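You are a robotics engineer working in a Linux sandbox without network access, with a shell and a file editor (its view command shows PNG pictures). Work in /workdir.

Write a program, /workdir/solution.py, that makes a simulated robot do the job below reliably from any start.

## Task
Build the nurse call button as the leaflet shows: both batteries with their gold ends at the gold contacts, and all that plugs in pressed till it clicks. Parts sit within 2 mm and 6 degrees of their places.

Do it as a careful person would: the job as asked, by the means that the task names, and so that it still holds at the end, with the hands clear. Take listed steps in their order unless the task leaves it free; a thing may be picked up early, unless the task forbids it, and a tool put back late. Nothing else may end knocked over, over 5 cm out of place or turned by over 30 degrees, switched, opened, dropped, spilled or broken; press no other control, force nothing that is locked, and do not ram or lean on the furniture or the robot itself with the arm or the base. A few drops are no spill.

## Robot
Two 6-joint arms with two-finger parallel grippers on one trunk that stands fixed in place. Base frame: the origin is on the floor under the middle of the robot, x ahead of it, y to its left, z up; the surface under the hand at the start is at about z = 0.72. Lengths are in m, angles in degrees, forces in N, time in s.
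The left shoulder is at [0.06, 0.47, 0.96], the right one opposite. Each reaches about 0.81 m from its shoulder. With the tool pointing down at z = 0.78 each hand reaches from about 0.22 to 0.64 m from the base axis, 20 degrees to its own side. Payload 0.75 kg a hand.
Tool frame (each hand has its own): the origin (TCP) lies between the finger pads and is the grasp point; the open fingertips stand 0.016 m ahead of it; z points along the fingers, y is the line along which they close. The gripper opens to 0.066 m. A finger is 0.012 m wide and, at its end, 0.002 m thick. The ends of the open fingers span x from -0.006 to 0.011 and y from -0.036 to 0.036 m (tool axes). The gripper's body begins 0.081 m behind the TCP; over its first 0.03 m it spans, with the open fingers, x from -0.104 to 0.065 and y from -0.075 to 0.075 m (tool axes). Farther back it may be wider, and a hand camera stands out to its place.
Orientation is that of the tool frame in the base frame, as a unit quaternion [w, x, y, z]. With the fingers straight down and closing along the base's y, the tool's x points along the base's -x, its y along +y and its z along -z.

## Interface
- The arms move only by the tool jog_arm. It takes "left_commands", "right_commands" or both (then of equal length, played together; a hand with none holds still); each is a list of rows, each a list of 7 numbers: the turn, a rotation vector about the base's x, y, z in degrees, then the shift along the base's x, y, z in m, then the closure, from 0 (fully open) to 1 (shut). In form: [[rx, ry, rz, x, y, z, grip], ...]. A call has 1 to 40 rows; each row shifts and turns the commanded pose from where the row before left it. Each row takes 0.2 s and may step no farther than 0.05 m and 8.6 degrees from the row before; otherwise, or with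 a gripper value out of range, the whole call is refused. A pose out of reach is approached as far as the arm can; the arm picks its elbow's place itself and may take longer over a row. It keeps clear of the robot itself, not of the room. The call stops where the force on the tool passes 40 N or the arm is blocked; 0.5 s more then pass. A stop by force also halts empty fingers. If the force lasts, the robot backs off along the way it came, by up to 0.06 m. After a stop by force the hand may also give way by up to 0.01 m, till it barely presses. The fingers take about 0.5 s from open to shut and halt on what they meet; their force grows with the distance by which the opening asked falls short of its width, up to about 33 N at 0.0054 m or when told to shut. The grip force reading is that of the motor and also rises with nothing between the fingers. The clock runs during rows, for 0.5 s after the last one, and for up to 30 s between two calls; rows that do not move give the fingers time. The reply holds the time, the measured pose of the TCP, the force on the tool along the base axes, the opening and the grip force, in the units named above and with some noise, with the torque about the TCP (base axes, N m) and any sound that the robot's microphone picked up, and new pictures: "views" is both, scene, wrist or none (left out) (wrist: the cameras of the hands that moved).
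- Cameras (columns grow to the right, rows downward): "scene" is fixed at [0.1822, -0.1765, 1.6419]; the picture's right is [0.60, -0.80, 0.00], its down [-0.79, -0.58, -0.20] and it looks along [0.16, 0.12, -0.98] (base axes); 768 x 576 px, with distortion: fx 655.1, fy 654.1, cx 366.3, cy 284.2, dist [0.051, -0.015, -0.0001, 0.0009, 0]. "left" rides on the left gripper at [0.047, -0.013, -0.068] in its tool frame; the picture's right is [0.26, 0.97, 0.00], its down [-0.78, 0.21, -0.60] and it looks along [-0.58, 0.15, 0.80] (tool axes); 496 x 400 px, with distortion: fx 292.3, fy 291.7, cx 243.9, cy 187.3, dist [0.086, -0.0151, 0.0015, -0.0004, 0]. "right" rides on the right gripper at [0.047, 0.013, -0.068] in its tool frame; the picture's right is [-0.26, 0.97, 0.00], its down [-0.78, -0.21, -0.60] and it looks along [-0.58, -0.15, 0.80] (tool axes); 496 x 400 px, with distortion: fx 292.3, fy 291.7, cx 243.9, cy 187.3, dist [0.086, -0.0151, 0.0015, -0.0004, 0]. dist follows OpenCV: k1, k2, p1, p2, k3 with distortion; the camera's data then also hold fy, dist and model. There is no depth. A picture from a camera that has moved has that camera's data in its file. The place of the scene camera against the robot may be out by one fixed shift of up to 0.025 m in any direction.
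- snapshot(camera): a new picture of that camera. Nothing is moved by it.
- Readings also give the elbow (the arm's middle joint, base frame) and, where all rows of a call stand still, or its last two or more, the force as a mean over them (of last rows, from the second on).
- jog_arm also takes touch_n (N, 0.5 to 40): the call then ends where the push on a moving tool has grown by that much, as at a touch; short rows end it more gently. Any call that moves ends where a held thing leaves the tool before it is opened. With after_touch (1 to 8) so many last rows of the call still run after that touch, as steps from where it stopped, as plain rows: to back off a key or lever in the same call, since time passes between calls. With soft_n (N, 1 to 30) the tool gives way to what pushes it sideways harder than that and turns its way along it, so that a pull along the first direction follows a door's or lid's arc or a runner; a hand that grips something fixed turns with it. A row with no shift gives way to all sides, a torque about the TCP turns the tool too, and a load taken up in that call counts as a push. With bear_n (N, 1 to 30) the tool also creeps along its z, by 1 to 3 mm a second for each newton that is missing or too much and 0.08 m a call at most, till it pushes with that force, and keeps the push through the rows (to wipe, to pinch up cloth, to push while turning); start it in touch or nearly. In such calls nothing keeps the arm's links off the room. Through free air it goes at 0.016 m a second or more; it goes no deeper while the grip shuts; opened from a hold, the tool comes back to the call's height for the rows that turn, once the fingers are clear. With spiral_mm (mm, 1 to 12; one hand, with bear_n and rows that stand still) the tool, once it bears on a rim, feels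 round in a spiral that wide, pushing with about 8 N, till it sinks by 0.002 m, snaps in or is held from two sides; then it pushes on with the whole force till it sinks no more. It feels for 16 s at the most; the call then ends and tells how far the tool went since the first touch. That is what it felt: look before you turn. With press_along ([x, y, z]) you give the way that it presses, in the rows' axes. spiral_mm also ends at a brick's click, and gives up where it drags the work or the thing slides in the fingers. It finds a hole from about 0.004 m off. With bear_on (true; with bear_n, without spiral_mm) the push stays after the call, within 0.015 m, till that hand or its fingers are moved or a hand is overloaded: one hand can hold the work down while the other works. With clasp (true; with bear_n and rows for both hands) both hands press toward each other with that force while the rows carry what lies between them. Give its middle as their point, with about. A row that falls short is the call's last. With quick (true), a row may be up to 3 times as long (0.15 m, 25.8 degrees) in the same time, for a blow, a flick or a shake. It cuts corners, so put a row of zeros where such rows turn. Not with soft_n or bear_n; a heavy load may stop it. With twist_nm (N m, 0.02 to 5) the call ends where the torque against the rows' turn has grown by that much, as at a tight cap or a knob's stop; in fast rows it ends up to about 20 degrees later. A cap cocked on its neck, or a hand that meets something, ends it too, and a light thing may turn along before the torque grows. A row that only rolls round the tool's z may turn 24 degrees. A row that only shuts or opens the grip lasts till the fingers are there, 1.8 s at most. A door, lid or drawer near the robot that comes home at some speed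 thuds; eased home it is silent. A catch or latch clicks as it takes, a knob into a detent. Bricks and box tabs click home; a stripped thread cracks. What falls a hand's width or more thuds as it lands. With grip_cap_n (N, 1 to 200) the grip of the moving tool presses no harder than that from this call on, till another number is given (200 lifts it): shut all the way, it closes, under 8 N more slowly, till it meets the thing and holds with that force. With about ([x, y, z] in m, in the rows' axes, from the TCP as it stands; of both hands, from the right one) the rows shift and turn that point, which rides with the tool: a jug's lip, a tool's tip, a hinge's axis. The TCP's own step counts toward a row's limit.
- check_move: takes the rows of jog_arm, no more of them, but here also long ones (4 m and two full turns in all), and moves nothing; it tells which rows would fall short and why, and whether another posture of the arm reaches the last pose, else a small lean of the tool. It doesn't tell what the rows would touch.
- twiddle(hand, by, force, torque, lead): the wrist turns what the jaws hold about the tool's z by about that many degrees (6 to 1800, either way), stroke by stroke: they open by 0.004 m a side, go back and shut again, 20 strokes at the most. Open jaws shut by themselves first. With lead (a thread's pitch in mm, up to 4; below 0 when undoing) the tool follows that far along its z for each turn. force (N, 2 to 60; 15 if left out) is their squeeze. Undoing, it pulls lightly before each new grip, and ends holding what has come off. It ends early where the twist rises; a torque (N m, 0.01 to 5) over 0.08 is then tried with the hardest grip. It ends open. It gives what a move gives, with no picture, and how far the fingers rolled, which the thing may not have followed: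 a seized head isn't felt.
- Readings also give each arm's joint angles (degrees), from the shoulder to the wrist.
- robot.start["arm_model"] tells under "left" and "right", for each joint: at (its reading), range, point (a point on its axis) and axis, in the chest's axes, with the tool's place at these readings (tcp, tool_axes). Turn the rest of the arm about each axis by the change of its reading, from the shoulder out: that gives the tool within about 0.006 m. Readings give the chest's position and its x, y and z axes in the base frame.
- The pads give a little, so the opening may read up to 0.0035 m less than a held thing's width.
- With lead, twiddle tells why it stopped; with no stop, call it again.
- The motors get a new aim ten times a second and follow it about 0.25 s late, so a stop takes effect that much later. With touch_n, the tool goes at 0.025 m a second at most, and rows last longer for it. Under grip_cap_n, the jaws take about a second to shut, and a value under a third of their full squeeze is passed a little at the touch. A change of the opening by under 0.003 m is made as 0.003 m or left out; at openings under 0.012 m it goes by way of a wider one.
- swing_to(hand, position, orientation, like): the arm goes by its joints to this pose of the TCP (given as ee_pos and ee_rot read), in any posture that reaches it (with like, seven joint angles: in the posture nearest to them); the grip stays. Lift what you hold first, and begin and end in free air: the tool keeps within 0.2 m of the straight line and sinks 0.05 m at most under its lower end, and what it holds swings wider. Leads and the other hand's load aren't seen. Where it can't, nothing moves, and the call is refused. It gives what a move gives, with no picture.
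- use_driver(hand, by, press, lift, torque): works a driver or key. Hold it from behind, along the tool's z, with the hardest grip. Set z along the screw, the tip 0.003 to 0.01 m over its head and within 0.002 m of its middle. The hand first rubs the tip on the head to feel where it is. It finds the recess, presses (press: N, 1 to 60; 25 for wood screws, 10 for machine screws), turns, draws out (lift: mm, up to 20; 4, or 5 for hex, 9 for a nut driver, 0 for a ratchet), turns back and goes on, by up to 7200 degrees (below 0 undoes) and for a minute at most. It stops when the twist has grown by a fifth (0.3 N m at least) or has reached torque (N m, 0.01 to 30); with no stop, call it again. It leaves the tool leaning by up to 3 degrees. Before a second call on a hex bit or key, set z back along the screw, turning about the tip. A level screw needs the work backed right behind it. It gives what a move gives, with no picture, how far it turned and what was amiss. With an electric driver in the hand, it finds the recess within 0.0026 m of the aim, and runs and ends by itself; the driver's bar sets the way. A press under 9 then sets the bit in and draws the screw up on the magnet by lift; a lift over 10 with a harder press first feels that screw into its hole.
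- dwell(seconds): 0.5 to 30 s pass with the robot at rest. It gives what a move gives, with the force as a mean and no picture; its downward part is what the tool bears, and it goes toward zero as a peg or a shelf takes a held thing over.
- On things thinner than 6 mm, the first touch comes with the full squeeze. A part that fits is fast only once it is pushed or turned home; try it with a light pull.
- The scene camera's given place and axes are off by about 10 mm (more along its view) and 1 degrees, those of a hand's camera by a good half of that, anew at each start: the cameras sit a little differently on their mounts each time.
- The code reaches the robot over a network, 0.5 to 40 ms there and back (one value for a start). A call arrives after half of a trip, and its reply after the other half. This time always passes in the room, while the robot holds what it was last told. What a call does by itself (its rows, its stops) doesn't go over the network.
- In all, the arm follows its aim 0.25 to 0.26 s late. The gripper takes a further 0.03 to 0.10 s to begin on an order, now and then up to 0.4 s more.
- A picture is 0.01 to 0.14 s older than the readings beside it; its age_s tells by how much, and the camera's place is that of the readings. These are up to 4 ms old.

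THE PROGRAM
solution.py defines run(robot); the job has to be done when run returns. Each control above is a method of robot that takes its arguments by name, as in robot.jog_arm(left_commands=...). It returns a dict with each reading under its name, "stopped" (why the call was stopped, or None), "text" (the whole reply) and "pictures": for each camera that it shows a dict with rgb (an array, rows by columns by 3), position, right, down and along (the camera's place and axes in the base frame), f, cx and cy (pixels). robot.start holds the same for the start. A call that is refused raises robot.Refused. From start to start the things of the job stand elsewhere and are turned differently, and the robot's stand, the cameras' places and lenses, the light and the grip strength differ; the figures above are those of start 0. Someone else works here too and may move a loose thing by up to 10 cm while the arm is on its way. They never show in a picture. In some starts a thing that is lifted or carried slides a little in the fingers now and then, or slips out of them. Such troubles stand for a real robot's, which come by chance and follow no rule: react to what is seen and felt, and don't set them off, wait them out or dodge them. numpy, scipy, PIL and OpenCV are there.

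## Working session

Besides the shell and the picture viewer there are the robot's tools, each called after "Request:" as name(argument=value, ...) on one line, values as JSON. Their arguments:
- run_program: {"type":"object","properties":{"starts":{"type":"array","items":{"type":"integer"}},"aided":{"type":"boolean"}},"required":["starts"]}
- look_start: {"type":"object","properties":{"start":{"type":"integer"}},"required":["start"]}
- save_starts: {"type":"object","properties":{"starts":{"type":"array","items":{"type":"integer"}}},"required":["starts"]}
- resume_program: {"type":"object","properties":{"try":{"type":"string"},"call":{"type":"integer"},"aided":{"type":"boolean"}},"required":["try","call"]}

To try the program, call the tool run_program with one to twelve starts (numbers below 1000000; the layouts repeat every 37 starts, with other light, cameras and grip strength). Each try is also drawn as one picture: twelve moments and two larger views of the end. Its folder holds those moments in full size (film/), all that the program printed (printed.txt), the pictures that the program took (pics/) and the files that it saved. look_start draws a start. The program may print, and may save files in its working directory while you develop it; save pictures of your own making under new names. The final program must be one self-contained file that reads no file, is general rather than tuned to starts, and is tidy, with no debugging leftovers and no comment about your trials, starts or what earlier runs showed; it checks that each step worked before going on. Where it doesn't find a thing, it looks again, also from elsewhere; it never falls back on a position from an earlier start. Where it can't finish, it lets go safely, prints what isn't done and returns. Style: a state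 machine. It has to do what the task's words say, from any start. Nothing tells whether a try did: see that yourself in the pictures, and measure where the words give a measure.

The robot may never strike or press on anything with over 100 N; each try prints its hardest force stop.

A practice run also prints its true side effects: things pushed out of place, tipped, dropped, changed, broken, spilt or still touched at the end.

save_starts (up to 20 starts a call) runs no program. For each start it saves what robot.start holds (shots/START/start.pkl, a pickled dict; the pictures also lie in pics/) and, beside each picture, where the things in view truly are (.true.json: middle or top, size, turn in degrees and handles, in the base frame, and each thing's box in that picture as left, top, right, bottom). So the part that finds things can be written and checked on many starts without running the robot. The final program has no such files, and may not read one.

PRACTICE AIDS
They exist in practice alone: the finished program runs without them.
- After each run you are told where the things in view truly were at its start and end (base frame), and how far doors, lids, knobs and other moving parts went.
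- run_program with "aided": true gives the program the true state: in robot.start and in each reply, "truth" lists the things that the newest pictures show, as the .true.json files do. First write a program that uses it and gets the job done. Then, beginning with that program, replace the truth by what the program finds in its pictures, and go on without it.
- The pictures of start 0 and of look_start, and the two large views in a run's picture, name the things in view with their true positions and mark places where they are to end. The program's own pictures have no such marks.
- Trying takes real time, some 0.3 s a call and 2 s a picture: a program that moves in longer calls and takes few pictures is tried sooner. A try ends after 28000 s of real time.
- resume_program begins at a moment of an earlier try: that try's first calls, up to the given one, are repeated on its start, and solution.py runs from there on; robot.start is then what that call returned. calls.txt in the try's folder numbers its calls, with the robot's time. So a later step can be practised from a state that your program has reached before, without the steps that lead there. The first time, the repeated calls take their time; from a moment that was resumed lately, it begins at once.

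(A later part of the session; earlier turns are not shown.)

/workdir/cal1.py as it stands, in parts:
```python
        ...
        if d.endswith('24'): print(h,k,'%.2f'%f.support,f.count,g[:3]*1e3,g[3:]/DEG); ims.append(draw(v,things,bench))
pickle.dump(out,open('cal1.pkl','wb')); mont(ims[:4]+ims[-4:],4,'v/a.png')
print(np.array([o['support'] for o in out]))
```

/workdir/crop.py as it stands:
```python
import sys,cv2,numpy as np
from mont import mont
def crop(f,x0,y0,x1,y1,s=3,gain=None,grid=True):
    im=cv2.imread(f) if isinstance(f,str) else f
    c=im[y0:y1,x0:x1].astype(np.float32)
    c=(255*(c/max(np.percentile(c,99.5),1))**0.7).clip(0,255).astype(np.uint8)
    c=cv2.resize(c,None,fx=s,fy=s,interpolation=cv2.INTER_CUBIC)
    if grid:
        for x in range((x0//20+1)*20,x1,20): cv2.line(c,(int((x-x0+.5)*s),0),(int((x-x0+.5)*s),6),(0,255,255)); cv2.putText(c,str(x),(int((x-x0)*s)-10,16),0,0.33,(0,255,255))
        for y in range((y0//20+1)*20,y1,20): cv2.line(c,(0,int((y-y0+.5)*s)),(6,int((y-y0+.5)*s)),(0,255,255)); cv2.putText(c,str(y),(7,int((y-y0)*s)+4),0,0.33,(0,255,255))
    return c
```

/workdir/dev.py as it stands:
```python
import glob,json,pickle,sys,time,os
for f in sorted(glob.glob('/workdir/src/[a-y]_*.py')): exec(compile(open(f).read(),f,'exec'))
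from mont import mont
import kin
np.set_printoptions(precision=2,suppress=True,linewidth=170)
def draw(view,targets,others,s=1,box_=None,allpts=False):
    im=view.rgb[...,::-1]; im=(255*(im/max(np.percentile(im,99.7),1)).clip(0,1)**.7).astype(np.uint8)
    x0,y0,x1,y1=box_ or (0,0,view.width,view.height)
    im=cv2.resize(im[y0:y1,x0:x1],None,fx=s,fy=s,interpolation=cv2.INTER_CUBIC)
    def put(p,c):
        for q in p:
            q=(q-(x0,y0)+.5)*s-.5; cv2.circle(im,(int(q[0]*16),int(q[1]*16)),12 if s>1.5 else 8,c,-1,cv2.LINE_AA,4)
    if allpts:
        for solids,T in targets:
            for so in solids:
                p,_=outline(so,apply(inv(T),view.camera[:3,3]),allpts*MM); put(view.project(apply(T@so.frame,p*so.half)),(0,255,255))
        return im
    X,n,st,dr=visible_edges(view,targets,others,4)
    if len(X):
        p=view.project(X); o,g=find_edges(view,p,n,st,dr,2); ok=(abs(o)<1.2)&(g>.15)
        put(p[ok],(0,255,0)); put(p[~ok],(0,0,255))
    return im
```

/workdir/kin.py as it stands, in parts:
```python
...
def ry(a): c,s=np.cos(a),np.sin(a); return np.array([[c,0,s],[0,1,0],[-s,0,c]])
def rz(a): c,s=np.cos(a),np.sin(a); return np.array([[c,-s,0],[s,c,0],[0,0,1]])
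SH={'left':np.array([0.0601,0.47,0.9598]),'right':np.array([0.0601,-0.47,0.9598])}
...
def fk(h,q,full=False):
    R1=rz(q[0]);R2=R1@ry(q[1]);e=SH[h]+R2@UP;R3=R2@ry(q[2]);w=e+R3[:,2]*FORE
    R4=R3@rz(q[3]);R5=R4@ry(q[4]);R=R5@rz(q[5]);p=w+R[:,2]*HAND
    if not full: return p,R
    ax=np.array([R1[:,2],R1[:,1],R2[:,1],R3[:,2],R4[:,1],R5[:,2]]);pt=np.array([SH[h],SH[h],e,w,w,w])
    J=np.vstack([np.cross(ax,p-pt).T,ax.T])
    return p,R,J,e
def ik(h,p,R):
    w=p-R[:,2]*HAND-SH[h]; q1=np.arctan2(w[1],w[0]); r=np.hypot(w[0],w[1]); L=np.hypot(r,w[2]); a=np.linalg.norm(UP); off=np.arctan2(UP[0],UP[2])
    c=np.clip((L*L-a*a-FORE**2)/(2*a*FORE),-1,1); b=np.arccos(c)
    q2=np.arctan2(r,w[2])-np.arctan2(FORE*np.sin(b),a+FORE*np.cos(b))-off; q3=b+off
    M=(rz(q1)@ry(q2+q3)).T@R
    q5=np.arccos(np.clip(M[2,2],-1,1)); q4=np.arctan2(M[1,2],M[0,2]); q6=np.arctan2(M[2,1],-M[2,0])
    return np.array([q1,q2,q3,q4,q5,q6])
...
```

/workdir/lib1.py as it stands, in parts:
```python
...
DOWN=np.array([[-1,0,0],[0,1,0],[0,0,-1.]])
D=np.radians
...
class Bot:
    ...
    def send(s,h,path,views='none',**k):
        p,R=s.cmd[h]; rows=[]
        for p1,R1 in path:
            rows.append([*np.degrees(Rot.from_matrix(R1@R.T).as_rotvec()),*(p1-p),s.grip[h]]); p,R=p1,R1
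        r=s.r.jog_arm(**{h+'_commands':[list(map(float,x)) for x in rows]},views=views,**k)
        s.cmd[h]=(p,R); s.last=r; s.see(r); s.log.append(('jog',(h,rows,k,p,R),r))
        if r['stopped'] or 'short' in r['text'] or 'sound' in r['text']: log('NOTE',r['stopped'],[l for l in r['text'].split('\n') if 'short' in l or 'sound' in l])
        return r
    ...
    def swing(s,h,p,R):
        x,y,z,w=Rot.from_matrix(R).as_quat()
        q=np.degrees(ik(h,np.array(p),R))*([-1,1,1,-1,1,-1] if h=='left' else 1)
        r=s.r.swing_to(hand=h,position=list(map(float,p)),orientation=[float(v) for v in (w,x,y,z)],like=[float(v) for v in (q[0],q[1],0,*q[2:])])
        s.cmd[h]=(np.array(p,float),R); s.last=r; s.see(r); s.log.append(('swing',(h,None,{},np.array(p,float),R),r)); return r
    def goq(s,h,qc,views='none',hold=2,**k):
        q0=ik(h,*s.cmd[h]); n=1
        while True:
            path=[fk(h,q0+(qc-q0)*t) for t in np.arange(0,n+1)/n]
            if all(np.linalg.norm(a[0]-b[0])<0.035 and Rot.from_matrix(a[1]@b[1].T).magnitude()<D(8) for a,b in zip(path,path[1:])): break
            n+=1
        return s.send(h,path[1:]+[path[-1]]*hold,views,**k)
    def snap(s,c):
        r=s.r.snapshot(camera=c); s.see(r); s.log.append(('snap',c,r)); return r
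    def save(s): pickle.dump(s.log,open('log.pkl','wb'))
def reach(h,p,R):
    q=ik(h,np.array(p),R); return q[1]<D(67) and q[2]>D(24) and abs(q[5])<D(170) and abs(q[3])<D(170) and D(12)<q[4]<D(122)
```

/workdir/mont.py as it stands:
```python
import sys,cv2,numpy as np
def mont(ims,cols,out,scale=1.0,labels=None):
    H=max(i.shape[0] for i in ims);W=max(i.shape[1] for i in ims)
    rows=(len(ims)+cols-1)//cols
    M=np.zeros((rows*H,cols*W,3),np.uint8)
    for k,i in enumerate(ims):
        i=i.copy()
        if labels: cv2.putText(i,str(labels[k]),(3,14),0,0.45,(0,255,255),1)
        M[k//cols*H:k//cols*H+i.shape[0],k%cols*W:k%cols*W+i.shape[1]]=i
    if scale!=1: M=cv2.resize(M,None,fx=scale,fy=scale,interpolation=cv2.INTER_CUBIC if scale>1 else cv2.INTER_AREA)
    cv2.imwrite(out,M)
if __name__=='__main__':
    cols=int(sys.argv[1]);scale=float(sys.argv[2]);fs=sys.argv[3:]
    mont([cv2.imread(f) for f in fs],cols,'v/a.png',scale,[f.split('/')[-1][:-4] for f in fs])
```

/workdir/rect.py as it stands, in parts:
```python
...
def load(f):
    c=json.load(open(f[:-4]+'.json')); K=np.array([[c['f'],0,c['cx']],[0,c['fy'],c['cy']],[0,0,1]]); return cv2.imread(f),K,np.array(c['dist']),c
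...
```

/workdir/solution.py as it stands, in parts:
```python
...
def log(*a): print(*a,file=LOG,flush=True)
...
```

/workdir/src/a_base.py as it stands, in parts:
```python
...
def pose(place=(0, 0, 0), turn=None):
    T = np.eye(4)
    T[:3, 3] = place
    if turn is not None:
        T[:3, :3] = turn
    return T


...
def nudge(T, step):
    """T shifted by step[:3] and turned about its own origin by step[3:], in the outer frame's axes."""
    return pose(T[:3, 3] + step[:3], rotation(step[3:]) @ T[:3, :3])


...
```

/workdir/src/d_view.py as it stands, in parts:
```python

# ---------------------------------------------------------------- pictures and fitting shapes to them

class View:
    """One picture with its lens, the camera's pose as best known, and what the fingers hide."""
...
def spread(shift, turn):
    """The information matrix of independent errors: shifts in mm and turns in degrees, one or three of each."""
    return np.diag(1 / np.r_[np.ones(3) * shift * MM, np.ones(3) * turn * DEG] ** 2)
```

View /workdir/v/a.png

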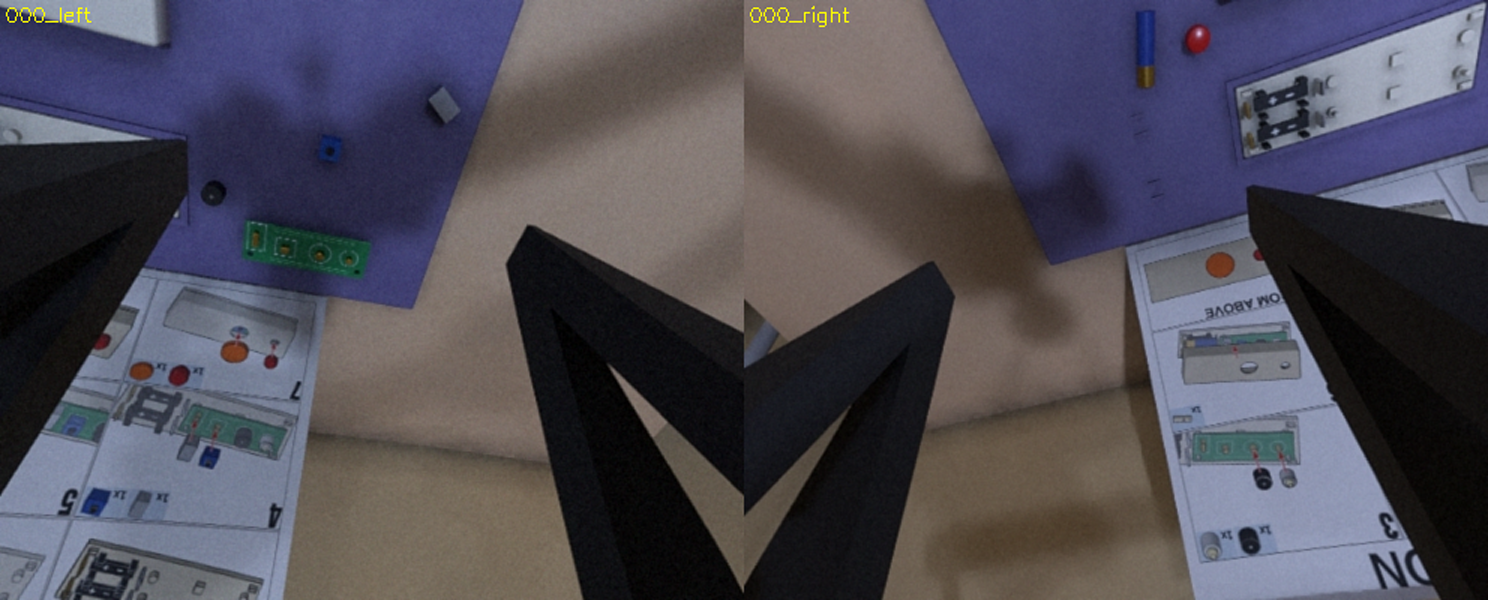

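```bash
cd /workdir; cat > cal2.py <<'E'
exec(open('dev.py').read())
from scipy.optimize import least_squares
out=[o for o in pickle.load(open('cal1.pkl','rb')) if o['support']>.7]
runs=sorted({o['run'] for o in out}); keys=sorted({(o['run'],o['h']) for o in out})
for o in out:
    o['q']=kin.ik(o['h'],o['tcp'][:3,3],o['tcp'][:3,:3]); v=View(o['r']['pictures'][o['h']]); o['M']=inv(o['tcp'])@v.read
    o['L']=np.linalg.cholesky(np.linalg.inv(np.linalg.inv(o['info']+spread(50,20))+np.linalg.inv(spread(.2,.1)))).T
def torque(h,q):
    p,R,J,e=kin.fk(h,q,True); w=p-R[:,2]*.2; s=kin.SH[h]
    pts=[(s+e)/2,(e+w)/2,w+R[:,2]*.1]; m=[.8,.8,.9]; org=[s,s,e,w,w,w]; first=[0,0,1,2,2,2]
    return np.array([sum(J[3:,j]@np.cross(pts[k]-org[j],[0,0,-9.8*m[k]]) for k in range(first[j],3)) for j in range(6)])
for o in out: o['tau']=torque(o['h'],o['q'])
def run(use):
    def res(x,ret=False):
        g=x[:12]; R=[];E=[]
        for o in out:
            k=keys.index((o['run'],o['h'])); a=x[12+12*k:24+12*k]; u=x[12+12*len(keys)+3*runs.index(o['run']):][:3]
            q=o['q']+(a[:6]+use[0]*g[:6]*o['tau']+use[1]*g[6:]*np.tanh(o['tau']/.1))*DEG
            p,Rm=kin.fk(o['h'],q); T=pose(p,Rm)
            cam=T@nudge(o['M'],np.r_[a[6:9]*MM,a[9:]*DEG]); U=nudge(o['U'],np.r_[u[:2]*MM,0,0,0,u[2]*DEG])
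            pred=o['U']@inv(U)@cam@inv(o['M']); e=gap(o['frame'],pred); R.append(o['L']@e); E.append(e)
        n=len(keys)
        if ret: return np.array(E)
        return np.r_[np.concatenate(R),g/10,(x[12:12+12*n].reshape(n,12)/np.r_[[3]*6,[4]*3,[.6]*3]).ravel(),x[12+12*n:]/.3]
    s=least_squares(res,np.zeros(12+12*len(keys)+3*len(runs)),loss='soft_l1',max_nfev=12); x=s.x
    E=res(x,True); print(use,'cost',s.cost,'rms',E[:,:3].std(0)*1e3,E[:,3:].std(0)/DEG,'g',x[:12])
    return x,E
run((0,0)); run((1,0)); x,E=run((1,1))
for k,key in enumerate(keys): print(key,x[12+12*k:24+12*k])
print(x[-12:]); print(np.array([o['tau'] for o in out]).mean(0),np.array([o['tau'] for o in out]).std(0))
E
time python3 cal2.py
```

```text
(0, 0) cost 1924.296889106719 rms [2.43 3.59 1.41] [1.17 1.01 0.46] g [0. 0. 0. 0. 0. 0. 0. 0. 0. 0. 0. 0.]
(1, 0) cost 2885.050607728026 rms [3.11 4.18 2.9 ] [1.28 1.04 0.9 ] g [ 0.    0.04 -0.03 -0.11 -0.08  0.    0.   -0.   -0.   -0.   -0.    0.  ]
(1, 1) cost 3789.9775708956367 rms [3.43 4.22 4.29] [1.47 1.08 1.51] g [ 0.    0.03 -0.04 -0.01 -0.01  0.    0.    0.15 -0.   -0.1  -0.03  0.  ]
('runs/005_start0', 'left') [ 0.18  0.11  0.04 -0.06  0.01  0.3  -0.11  0.11  0.01 -0.22 -0.33  0.23]
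('runs/005_start0', 'right') [-0.03  0.08  0.2   0.77 -0.04  0.59  0.14  0.18  0.02 -0.7   0.2   0.47]
('runs/005_start13', 'left') [-0.04  0.57 -0.33 -0.63 -0.59 -0.31 -0.23 -0.08  0.14  0.33 -0.39 -0.19]
('runs/005_start13', 'right') [ 0.43 -0.3   0.17 -0.13  0.31 -0.67  0.18  0.05 -0.05 -0.11  0.35 -0.67]
('runs/005_start24', 'left') [ 0.45 -0.11  0.18  0.95  0.32  0.4  -0.05  0.2  -0.05 -0.76 -0.15  0.25]
('runs/005_start24', 'right') [ 0.32  0.67 -0.31 -0.2  -0.57 -0.55 -0.03 -0.01  0.14  0.04  0.15 -0.55]
('runs/005_start33', 'left') [-0.18 -0.59  0.18 -0.06  0.36 -0.07  0.18 -0.08 -0.12  0.2   0.16 -0.05]
('runs/005_start33', 'right') [-0.07 -0.28 -0.13  1.02 -0.21  0.58  0.04  0.08 -0.02 -0.47 -0.06  0.52]
[ 0.04 -0.06  1.08 -0.04  0.16 -0.64 -0.14 -0.18  0.15  0.18 -0.1   0.14]
[ 0.    8.6   3.55 -0.01  0.03  0.  ] [0.   0.83 0.22 0.12 0.13 0.  ]
real	1m12.718s
user	1m16.053s
sys	0m0.120s
```

```bash
cd /workdir; cat > cal2.py <<'E'
exec(open('dev.py').read())
out=[o for o in pickle.load(open('cal1.pkl','rb')) if o['support']>.7]
runs=sorted({o['run'] for o in out}); keys=sorted({(o['run'],o['h']) for o in out})
for o in out:
    o['q']=kin.ik(o['h'],o['tcp'][:3,3],o['tcp'][:3,:3]); v=View(o['r']['pictures'][o['h']]); o['M']=inv(o['tcp'])@v.read
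    o['L']=np.linalg.cholesky(np.linalg.inv(np.linalg.inv(o['info']+spread(50,20))+np.linalg.inv(spread(.3,.15)))).T
def torque(h,q):
    p,R,J,e=kin.fk(h,q,True); w=p-R[:,2]*.2; s=kin.SH[h]
    pts=[(s+e)/2,(e+w)/2,w+R[:,2]*.1]; m=[.8,.8,.9]; org=[s,s,e,w,w,w]; first=[0,0,1,2,2,2]
    return np.array([sum(J[3:,j]@np.cross(pts[k]-org[j],[0,0,-9.8*m[k]]) for k in range(first[j],3)) for j in range(6)])
for i,o in enumerate(out):
    o['tau']=torque(o['h'],o['q'])
    o['dq']=np.sign(o['q']-out[i-1]['q']) if i and out[i-1]['h']==o['h'] else np.zeros(6)
def run(feats,name,so=3):
    nf=len(feats(out[0])); G=6*nf
    def pred(o,x):
        g=x[:G].reshape(nf,6); k=keys.index((o['run'],o['h'])); a=x[G+12*k:G+12+12*k]; u=x[G+12*len(keys)+3*runs.index(o['run']):][:3]
        q=o['q']+(a[:6]+(g*np.array(feats(o)).reshape(nf,6)).sum(0))*DEG
        T=pose(*kin.fk(o['h'],q))
        cam=T@nudge(o['M'],np.r_[a[6:9]*MM,a[9:]*DEG]); U=nudge(o['U'],np.r_[u[:2]*MM,0,0,0,u[2]*DEG])
        return gap(o['frame'],o['U']@inv(U)@cam@inv(o['M']))
    n=G+12*len(keys)+3*len(runs); x=np.zeros(n); pr=np.r_[[.1]*G,np.tile(1/np.r_[[so]*6,[4]*3,[.6]*3],len(keys)),[3]*3*len(runs)]
    Js=[]
    for o in out:
        k=keys.index((o['run'],o['h'])); idx=list(range(G))+list(range(G+12*k,G+12+12*k))+[G+12*len(keys)+3*runs.index(o['run'])+i for i in range(3)]
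        J=np.zeros((6,n)); e0=pred(o,x)
        for i in idx: J[:,i]=(pred(o,np.eye(n)[i]*.01)-e0)/.01
        Js.append(o['L']@J)
    J=np.vstack(Js)
    for it in range(12):
        E=np.array([pred(o,x) for o in out]); r=np.concatenate([o['L']@e for o,e in zip(out,E)]); w=1/np.sqrt(1+(r/2)**2)
        x=x-np.linalg.solve((J.T*w)@J+np.diag(pr**2),J.T@(w*r)+pr**2*x)
    print(name,'chi',np.sqrt((r**2).mean()).round(2),'rms',E[:,:3].std(0)*1e3,E[:,3:].std(0)/DEG,'\n',x[:G].reshape(nf,6))
    return x,E,G
run(lambda o:[],'none'); run(lambda o:[o['tau']],'flex'); run(lambda o:[o['tau'],o['dq']],'flex+dir'); run(lambda o:[o['tau'],o['q']],'flex+gain')
x,E,G=run(lambda o:[o['tau'],np.tanh(o['tau']/.05)*[0,0,0,1,1,1]],'flex+sign')
for k,key in enumerate(keys): print(key,x[G+12*k:G+12+12*k])
print(x[-12:])
E
time python3 cal2.py
```

```text
none chi 1.17 rms [1.22 1.36 0.9 ] [0.64 0.71 0.18] 
 []
flex chi 1.16 rms [1.21 1.36 0.91] [0.64 0.71 0.19] 
 [[ 0.   -0.02  0.18  0.08 -0.22  0.  ]]
flex+dir chi 1.16 rms [1.21 1.36 0.91] [0.64 0.71 0.19] 
 [[ 0.   -0.02  0.2   0.01 -0.22  0.  ]
 [-0.    0.01  0.01 -0.02  0.01 -0.02]]
flex+gain chi 1.15 rms [1.2  1.37 0.89] [0.64 0.7  0.18] 
 [[ 0.   -0.03  0.3  -0.28  0.06  0.  ]
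 [-0.17  0.43  0.38 -0.34  0.45  0.01]]
flex+sign chi 1.16 rms [1.22 1.36 0.91] [0.64 0.71 0.19] 
 [[ 0.   -0.02  0.19  0.12 -0.27  0.  ]
 [ 0.    0.    0.   -0.    0.01  0.  ]]
('runs/005_start0', 'left') [ 0.84 -0.58  0.38 -1.52 -0.02  2.91 -3.81  2.3   8.59 -0.54 -0.57  0.08]
('runs/005_start0', 'right') [-0.42  0.33 -0.8   0.96  0.37  2.27  4.01  3.85  5.1  -0.54 -0.51  0.04]
('runs/005_start13', 'left') [ 0.6  -0.32  0.05 -2.19 -0.61  0.33 -8.01 -1.4  12.65 -0.28 -0.06  0.08]
('runs/005_start13', 'right') [-0.47  0.09 -0.39  0.9   0.12 -5.15  5.85  1.3   1.52 -0.4  -0.25 -0.2 ]
('runs/005_start24', 'left') [-0.98  0.3  -0.44  3.34  0.55 -1.09 -2.57  2.96 -0.02 -0.77  0.17 -0.1 ]
('runs/005_start24', 'right') [ 0.26 -0.11  0.19  0.51 -1.8  -4.47  2.78 -4.18  9.39 -0.17 -0.36 -0.08]
('runs/005_start33', 'left') [-0.1  -0.55  0.14  0.45 -0.52  0.34  6.25 -2.33 -8.52  0.22 -0.28  0.03]
('runs/005_start33', 'right') [-1.57 -0.64  0.63  4.81 -1.52  0.73  0.01  2.33  4.02  0.52 -0.86 -0.01]
[-0.16 -0.07 -0.01 -0.03 -0.23 -0.08 -0.15  0.79  0.52  0.59  0.43 -0.34]
real	0m3.764s
user	0m5.199s
sys	0m0.124s
```

```bash
cd /workdir; for d in runs/003* runs/004* runs/006_start7; do ls $d/pics/*.png | wc -l; done; python3 - <<'E'
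import pickle,glob,os
for d in ['runs/003_start0','runs/004_start0','runs/006_start7']:
    if not os.path.exists(d+'/log.pkl'): print(d,'none',os.listdir(d)); continue
    L=pickle.load(open(d+'/log.pkl','rb'))
    for i,e in enumerate(L):
        r=e[-1]
        if r.get('pictures'): print(d[5:8],i,list(r['pictures']),r.get('left_finger_gap'),r.get('right_finger_gap'),end=' | ')
    print()
E
tail -25 solution.py
```

```text
24
3
3
003 0 ['scene', 'right', 'left'] 0.066 0.066 | 003 1 ['left'] 0.066 0.066 | 003 2 ['left'] 0.066 0.066 | 003 3 ['left'] 0.066 0.066 | 003 4 ['left'] 0.066 0.066 | 003 5 ['left'] 0.066 0.066 | 003 6 ['left'] 0.066 0.066 | 003 7 ['left'] 0.0 0.066 | 003 8 ['left'] 0.033 0.066 | 003 9 ['left'] 0.066 0.066 | 003 10 ['left'] 0.066 0.066 | 003 11 ['left'] 0.066 0.066 | 003 12 ['left'] 0.066 0.066 | 003 14 ['right'] 0.066 0.066 | 003 15 ['right'] 0.066 0.066 | 003 16 ['right'] 0.066 0.066 | 003 17 ['right'] 0.066 0.066 | 003 18 ['right'] 0.066 0.066 | 003 19 ['right'] 0.066 0.066 | 003 20 ['right'] 0.066 0.066 | 003 21 ['right'] 0.066 0.066 | 003 22 ['right'] 0.066 0.066 | 
004 0 ['scene', 'right', 'left'] 0.066 0.066 | 
006 0 ['scene', 'right', 'left'] 0.066 0.066 | 
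    def save(s): pickle.dump(s.log,open('log.pkl','wb'))
def reach(h,p,R):
    q=ik(h,np.array(p),R); return q[1]<D(67) and q[2]>D(24) and abs(q[5])<D(170) and abs(q[3])<D(170) and D(12)<q[4]<D(122)
def run(robot):
    b=Bot(robot); t0=time.time()
    rng=np.random.default_rng(int(robot.start['left_ee_pos'][0]*1e4))
    for h,s in (('right',-1),('left',1)):
        b.swing(h,[0.33,0.33*s,0.92],DOWN)
        log(b.last['text'])
    for h,s in (('right',-1),('left',1)):
        n=0
        while n<8:
            yaw=rng.uniform(-80,110)*s; R=rz(D(yaw))@rx(D(rng.uniform(-20,20)))@ry(D(rng.uniform(-30,10)))@DOWN
            p=np.array([rng.uniform(0.25,0.45),s*rng.uniform(-0.1,0.25),rng.uniform(0.82,0.86)])
            if not reach(h,p,R): continue
            n+=1; q=ik(h,p,R)
            b.goq(h,q); b.goq(h,q)
            for k in range(4):
                q=q+D(rng.choice([-1,1],6)*rng.uniform(1.6,2.2,6)*[.6,1,1,.6,.6,.6]) if k%2==0 else ik(h,p,R)
                b.goq(h,q)
            for k in range(3):
                q=q+D(rng.uniform(-.3,.3,6)); b.goq(h,q)
        b.swing(h,[0.33,0.33*s,0.92],DOWN)
    log('real',time.time()-t0)
    b.save()
```

```bash
cd /workdir; cat kin.py lib1.py > solution.py; cat >> solution.py <<'E'
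CAM={'left':np.array([.047,-.013,-.068]),'right':np.array([.047,.013,-.068])}
def run(robot):
    b=Bot(robot)
    for h,s in (('right',-1),('left',1)):
        b.swing(h,[0.33,0.33*s,0.92],DOWN)
    for h,s in (('right',-1),('left',1)):
        b.swing(h,[0.25,0.47*s,0.80],rz(D(60*s))@DOWN)
        for g in (0,.25,.5,.7,.85,1):
            b.grip[h]=g; b.send(h,[b.cmd[h]]*3,'wrist')
        b.grip[h]=0; b.send(h,[b.cmd[h]]*3)
        b.swing(h,[0.33,0.33*s,0.92],DOWN)
    # right camera looks at the left hand
    b.swing('right',[0.36,-0.10,0.95],rz(D(80))@ry(D(-55))@DOWN)
    for yaw in (-90,-45,0,45,90):
        b.swing('left',[0.40,0.10,0.88],rz(D(yaw))@DOWN); b.snap('right')
    b.grip['left']=.8; b.send('left',[b.cmd['left']]*3); b.snap('right')
    b.grip['left']=0; b.send('left',[b.cmd['left']]*3)
    for h,s in (('right',-1),('left',1)):
        b.swing(h,[0.33,0.33*s,0.92],DOWN)
    T=[]
    for t in TRUTH[round(robot.start['left_ee_pos'][0],4)]:
        if t['name'] in ('call button leaflet','purple work board','call unit back','circuit board'): continue
        T.append(t)
    for h,s in (('right',-1),('left',1)):
        for t in T:
            c=np.array(t['centre'])
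            if (c[1]>0)!=(s>0): continue
            az=np.arctan2(c[1]-SH[h][1],c[0]-SH[h][0])
            pts=[c] if 'cover' not in t['name'] else [c+k*np.array([np.cos(D(t['yaw'])),np.sin(D(t['yaw'])),0]) for k in (-.05,.05)]
            for c in pts:
              for yaw,lean in ((0,0),(0,28),(70,10),(-70,10)):
                R=rz(az)@ry(D(-lean))@rz(D(yaw))@DOWN; p=c+[0,0,.04]+R[:,0]*.018
                if not reach(h,p,R) or p[0]>0.46: continue
                b.goq(h,ik(h,p+[0,0,.03],R),hold=0); b.goq(h,ik(h,p,R)+D([0,0,-.6,0,0,0]),'wrist'); b.log[-1][2]['what']=t
        b.goq(h,ik(h,b.cmd[h][0]+[0,0,.06],b.cmd[h][1]))
        b.swing(h,[0.33,0.33*s,0.92],DOWN)
    b.save()
E
cat > truth.py <<'E'
import json,glob,pickle
def truth(s):
    T={}
    for f in glob.glob(f'/workdir/shots/{s}/pics/*.true.json'):
        for t in json.load(open(f))['things']: T[(t['name'],tuple(t['centre']))]={k:v for k,v in t.items() if k!='box'}
    return list(T.values())
def table(ss): return 'TRUTH='+repr({round(pickle.load(open(f'/workdir/shots/{s}/start.pkl','rb'))['left_ee_pos'][0],4):truth(s) for s in ss})
E
python3 -c "
from truth import *
print(table([0,7,11,29,25]))" >> solution.py; python3 -c "
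from truth import *
for s in (0,7,11,29,25): print(s,[(t['name'][-6:],t['centre'][:2],t['tilt']) for t in truth(s)])"
```

```text
0 [(' board', [0.495, 0.05], 0), ('l lamp', [0.297, -0.022], 0), ('buzzer', [0.462, -0.024], 0), ('switch', [0.41, 0.055], 0), ('module', [0.365, 0.124], 0), ('y cell', [0.279, -0.309], 9), ('y cell', [0.383, -0.281], 9), (' cover', [0.34, -0.135], 0), ('ll key', [0.28, -0.372], 0), ('p lens', [0.387, -0.243], 0), (' board', [0.41, -0.135], 0), ('t back', [0.46, -0.135], 0), ('eaflet', [0.645, -0.135], 0)]
7 [(' board', [0.595, 0.2], 0), ('l lamp', [0.388, 0.337], 90), ('buzzer', [0.492, 0.127], 0), ('switch', [0.505, 0.169], 0), ('module', [0.361, 0.253], 90), ('y cell', [0.532, -0.12], 9), ('y cell', [0.385, -0.215], 9), (' cover', [0.44, 0.015], 0), ('ll key', [0.566, -0.223], 0), ('p lens', [0.377, 0.044], 0), (' board', [0.51, 0.015], 0), ('t back', [0.56, 0.015], 0), ('eaflet', [0.745, 0.015], 0)]
11 [(' board', [0.545, 0.15], 0), ('l lamp', [0.316, 0.045], 90), ('buzzer', [0.445, -0.026], 0), ('switch', [0.468, 0.125], 0), ('module', [0.487, 0.222], 0), ('y cell', [0.516, -0.17], 0), ('y cell', [0.559, -0.262], 0), (' cover', [0.39, -0.035], 0), ('ll key', [0.451, -0.185], 0), ('p lens', [0.325, -0.371], 90), (' board', [0.46, -0.035], 0), ('t back', [0.51, -0.035], 0), ('eaflet', [0.695, -0.035], 0)]
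29 [(' board', [0.545, 0.2], 0), ('l lamp', [0.354, 0.28], 0), ('buzzer', [0.491, 0.138], 0), ('switch', [0.49, 0.195], 0), ('module', [0.312, 0.028], 180), ('y cell', [0.373, -0.218], 9), ('y cell', [0.523, -0.234], 9), (' cover', [0.388, 0.062], 0), ('ll key', [0.35, -0.154], 0), ('p lens', [0.441, -0.206], 0), (' board', [0.46, 0.015], 0), ('t back', [0.51, 0.015], 0), ('eaflet', [0.695, 0.015], 0)]
25 [(' board', [0.385, 0.173], 0), ('l lamp', [0.288, 0.056], 0), ('buzzer', [0.338, 0.044], 0), ('switch', [0.411, 0.015], 0), ('module', [0.293, -0.06], 90), ('y cell', [0.681, -0.135], 0), ('y cell', [0.545, -0.124], 0), (' cover', [0.407, -0.067], 0), ('ll key', [0.443, -0.211], 28), ('p lens', [0.565, -0.296], 0), (' board', [0.456, -0.018], 0), ('t back', [0.491, 0.018], 0), ('eaflet', [0.628, 0.146], 0)]
```

Request:
run_program(starts=[0,7,11,29])

```text
start 0: the program ran to its end; ended at 166 s after 98 calls; force stops 0; side effects: none; picture: runs/007_start0/film.png
truly, at the start (base frame, m): circuit board middle [0.495, 0.05, 0.741], turned -90.0 degrees; signal lamp middle [0.297, -0.022, 0.736], turned 144.0 degrees; round buzzer middle [0.462, -0.024, 0.735], turned 19.0 degrees; push switch middle [0.41, 0.055, 0.736], turned -90.0 degrees; radio module middle [0.365, 0.124, 0.735], turned -36.0 degrees; battery cell middle [0.279, -0.309, 0.736], turned 8.0 degrees; battery cell middle [0.383, -0.281, 0.736], turned -14.0 degrees; call unit cover middle [0.34, -0.135, 0.742], turned -90.0 degrees; round call key middle [0.28, -0.372, 0.737], turned -53.0 degrees; lamp lens middle [0.387, -0.243, 0.737], turned 172.0 degrees; purple work board middle [0.41, -0.135, 0.728], turned -90.0 degrees; call unit back middle [0.46, -0.135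, 0.739], turned -90.0 degrees; call button leaflet middle [0.645, -0.135, 0.853], turned -90.0 degrees
truly, at the end (base frame, m): circuit board middle [0.495, 0.05, 0.741], turned -90.0 degrees; signal lamp middle [0.297, -0.022, 0.736], turned 144.0 degrees; round buzzer middle [0.462, -0.024, 0.735], turned 19.0 degrees; push switch middle [0.41, 0.055, 0.736], turned -90.0 degrees; radio module middle [0.365, 0.124, 0.735], turned -36.0 degrees; battery cell middle [0.279, -0.309, 0.736], turned 8.0 degrees; battery cell middle [0.383, -0.281, 0.736], turned -14.0 degrees; call unit cover middle [0.341, -0.138, 0.742], turned -90.0 degrees; round call key middle [0.28, -0.372, 0.737], turned -53.0 degrees; lamp lens middle [0.387, -0.243, 0.737], turned 172.0 degrees; purple work board middle [0.41, -0.135, 0.728], turned -90.0 degrees; call unit back middle [0.461, -0.135, 0.739], turned -90.0 degrees; call button leaflet middle [0.645, -0.135, 0.853], turned -90.0 degrees

start 7: the program ran to its end; ended at 126 s after 80 calls; force stops 0; side effects: none; picture: runs/007_start7/film.png
truly, at the start (base frame, m): circuit board middle [0.595, 0.2, 0.741], turned -90.0 degrees; signal lamp middle [0.388, 0.337, 0.726], turned -130.0 degrees; round buzzer middle [0.492, 0.127, 0.735], turned -124.0 degrees; push switch middle [0.505, 0.169, 0.736], turned 130.0 degrees; radio module middle [0.361, 0.253, 0.726], turned 12.0 degrees; battery cell middle [0.532, -0.12, 0.736], turned -138.0 degrees; battery cell middle [0.385, -0.215, 0.736], turned 15.0 degrees; call unit cover middle [0.44, 0.015, 0.742], turned -90.0 degrees; round call key middle [0.566, -0.223, 0.737], turned 75.0 degrees; lamp lens middle [0.377, 0.044, 0.737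], turned 95.0 degrees; purple work board middle [0.51, 0.015, 0.728], turned -90.0 degrees; call unit back middle [0.56, 0.015, 0.739], turned -90.0 degrees; call button leaflet middle [0.745, 0.015, 0.853], turned -90.0 degrees
truly, at the end (base frame, m): circuit board middle [0.595, 0.2, 0.741], turned -90.0 degrees; signal lamp middle [0.388, 0.337, 0.726], turned -130.0 degrees; round buzzer middle [0.492, 0.127, 0.735], turned -124.0 degrees; push switch middle [0.505, 0.169, 0.736], turned 130.0 degrees; radio module middle [0.361, 0.253, 0.726], turned 12.0 degrees; battery cell middle [0.532, -0.12, 0.736], turned -137.0 degrees; battery cell middle [0.385, -0.215, 0.736], turned 15.0 degrees; call unit cover middle [0.427, 0.011, 0.742], turned -89.0 degrees; round call key middle [0.566, -0.223, 0.737], turned 75.0 degrees; lamp lens middle [0.377, 0.044, 0.737], turned 95.0 degrees; purple work board middle [0.51, 0.015, 0.728], turned -90.0 degrees; call unit back middle [0.56, 0.015, 0.739], turned -90.0 degrees

start 11: the program ran to its end; ended at 138 s after 86 calls; force stops 0; side effects: none; picture: runs/007_start11/film.png
truly, at the start (base frame, m): circuit board middle [0.545, 0.15, 0.741], turned -90.0 degrees; signal lamp middle [0.316, 0.045, 0.726], turned -93.0 degrees; round buzzer middle [0.445, -0.026, 0.735], turned 92.0 degrees; push switch middle [0.468, 0.125, 0.736], turned 116.0 degrees; radio module middle [0.487, 0.222, 0.735], turned -113.0 degrees; battery cell middle [0.516, -0.17, 0.736], turned 150.0 degrees; battery cell middle [0.559, -0.262, 0.736], turned 2.0 degrees; call unit cover middle [0.39, -0.035, 0.742], turned -90.0 degrees; round call key middle [0.451, -0.185, 0.737], turned 21.0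 degrees; lamp lens middle [0.325, -0.371, 0.729], turned 177.0 degrees; purple work board middle [0.46, -0.035, 0.728], turned -90.0 degrees; call unit back middle [0.51, -0.035, 0.739], turned -90.0 degrees; call button leaflet middle [0.695, -0.035, 0.853], turned -90.0 degrees
truly, at the end (base frame, m): circuit board middle [0.545, 0.15, 0.741], turned -90.0 degrees; round buzzer middle [0.447, -0.027, 0.735], turned 96.0 degrees; push switch middle [0.447, 0.199, 0.736], turned 131.0 degrees; radio module middle [0.487, 0.222, 0.735], turned -113.0 degrees; battery cell middle [0.517, -0.169, 0.736], turned 150.0 degrees; battery cell middle [0.559, -0.261, 0.736], turned 2.0 degrees; call unit cover middle [0.41, -0.04, 0.742], turned -89.0 degrees; round call key middle [0.451, -0.185, 0.737], turned 21.0 degrees; lamp lens middle [0.325, -0.371, 0.729], turned 177.0 degrees; purple work board middle [0.46, -0.035, 0.728], turned -90.0 degrees; call unit back middle [0.51, -0.035, 0.739], turned -90.0 degrees

start 29: the program ran to its end; ended at 137 s after 84 calls; force stops 0; side effects: none; picture: runs/007_start29/film.png
truly, at the start (base frame, m): circuit board middle [0.545, 0.2, 0.741], turned -90.0 degrees; signal lamp middle [0.354, 0.28, 0.736], turned 123.0 degrees; round buzzer middle [0.491, 0.138, 0.735], turned -57.0 degrees; push switch middle [0.49, 0.195, 0.736], turned -87.0 degrees; radio module middle [0.312, 0.028, 0.726], turned 66.0 degrees; battery cell middle [0.373, -0.218, 0.736], turned 163.0 degrees; battery cell middle [0.523, -0.234, 0.736], turned -149.0 degrees; call unit cover middle [0.388, 0.062, 0.742], turned -96.0 degrees; round call key middle [0.35, -0.154, 0.737], turned -177.0 degrees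; lamp lens middle [0.441, -0.206, 0.737], turned -54.0 degrees; purple work board middle [0.46, 0.015, 0.728], turned -90.0 degrees; call unit back middle [0.51, 0.015, 0.739], turned -90.0 degrees; call button leaflet middle [0.695, 0.015, 0.853], turned -90.0 degrees
truly, at the end (base frame, m): circuit board middle [0.545, 0.2, 0.741], turned -90.0 degrees; signal lamp middle [0.354, 0.28, 0.736], turned 123.0 degrees; round buzzer middle [0.491, 0.138, 0.735], turned -57.0 degrees; push switch middle [0.49, 0.195, 0.736], turned -87.0 degrees; radio module middle [0.312, 0.028, 0.726], turned 66.0 degrees; battery cell middle [0.373, -0.218, 0.736], turned 163.0 degrees; battery cell middle [0.523, -0.234, 0.736], turned -149.0 degrees; call unit cover middle [0.425, 0.079, 0.742], turned -92.0 degrees; round call key middle [0.35, -0.154, 0.737], turned -177.0 degrees; purple work board middle [0.46, 0.015, 0.728], turned -90.0 degrees; call unit back middle [0.51, 0.015, 0.739], turned -90.0 degrees
```

```bash
cd /workdir; for s in 0 7 11 29; do grep -c . runs/007_start$s/log.txt; head -c 600 runs/007_start$s/log.txt; done; ls runs/007_start0/pics/*.png | sed -n 4,21p | xargs python3 mont.py 4 0.8
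```

```text
0
0
0
0
```

View /workdir/v/a.png

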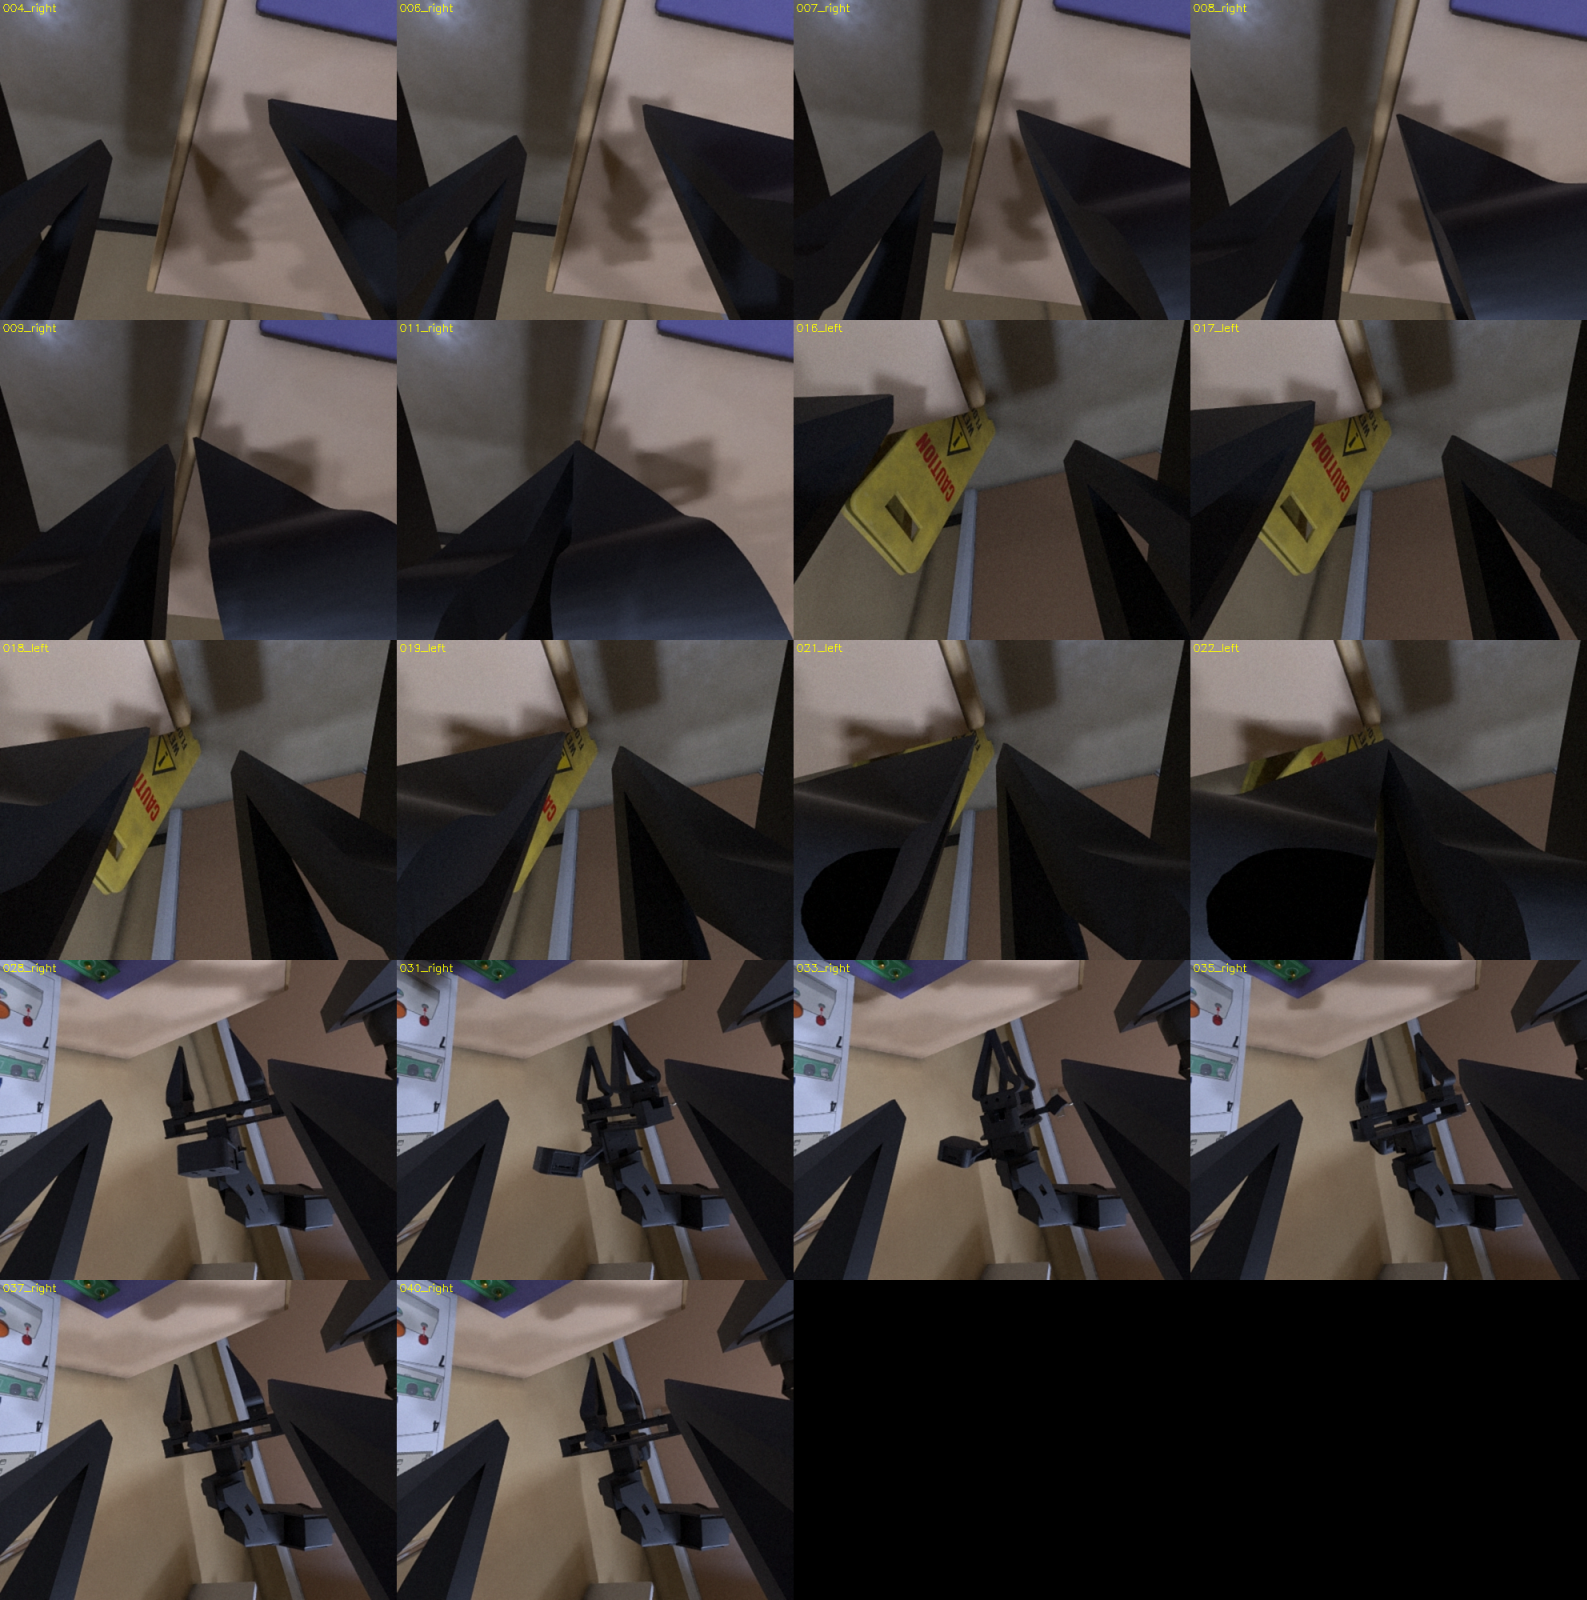

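```bash
cd /workdir; python3 - <<'E'
from crop import *
ims=[]
for n in ('028','031','033','035','037','040'):
    im=cv2.imread(f'runs/007_start0/pics/{n}_right.png').astype(np.float32); im=(255*(im/110).clip(0,1)**.7).astype(np.uint8)
    ims.append(cv2.resize(im[70:300,160:360],None,fx=2.6,fy=2.6,interpolation=cv2.INTER_CUBIC)[::-1,::-1])
mont(ims,3,'v/a.png')
E
```

```text
(no output)
```

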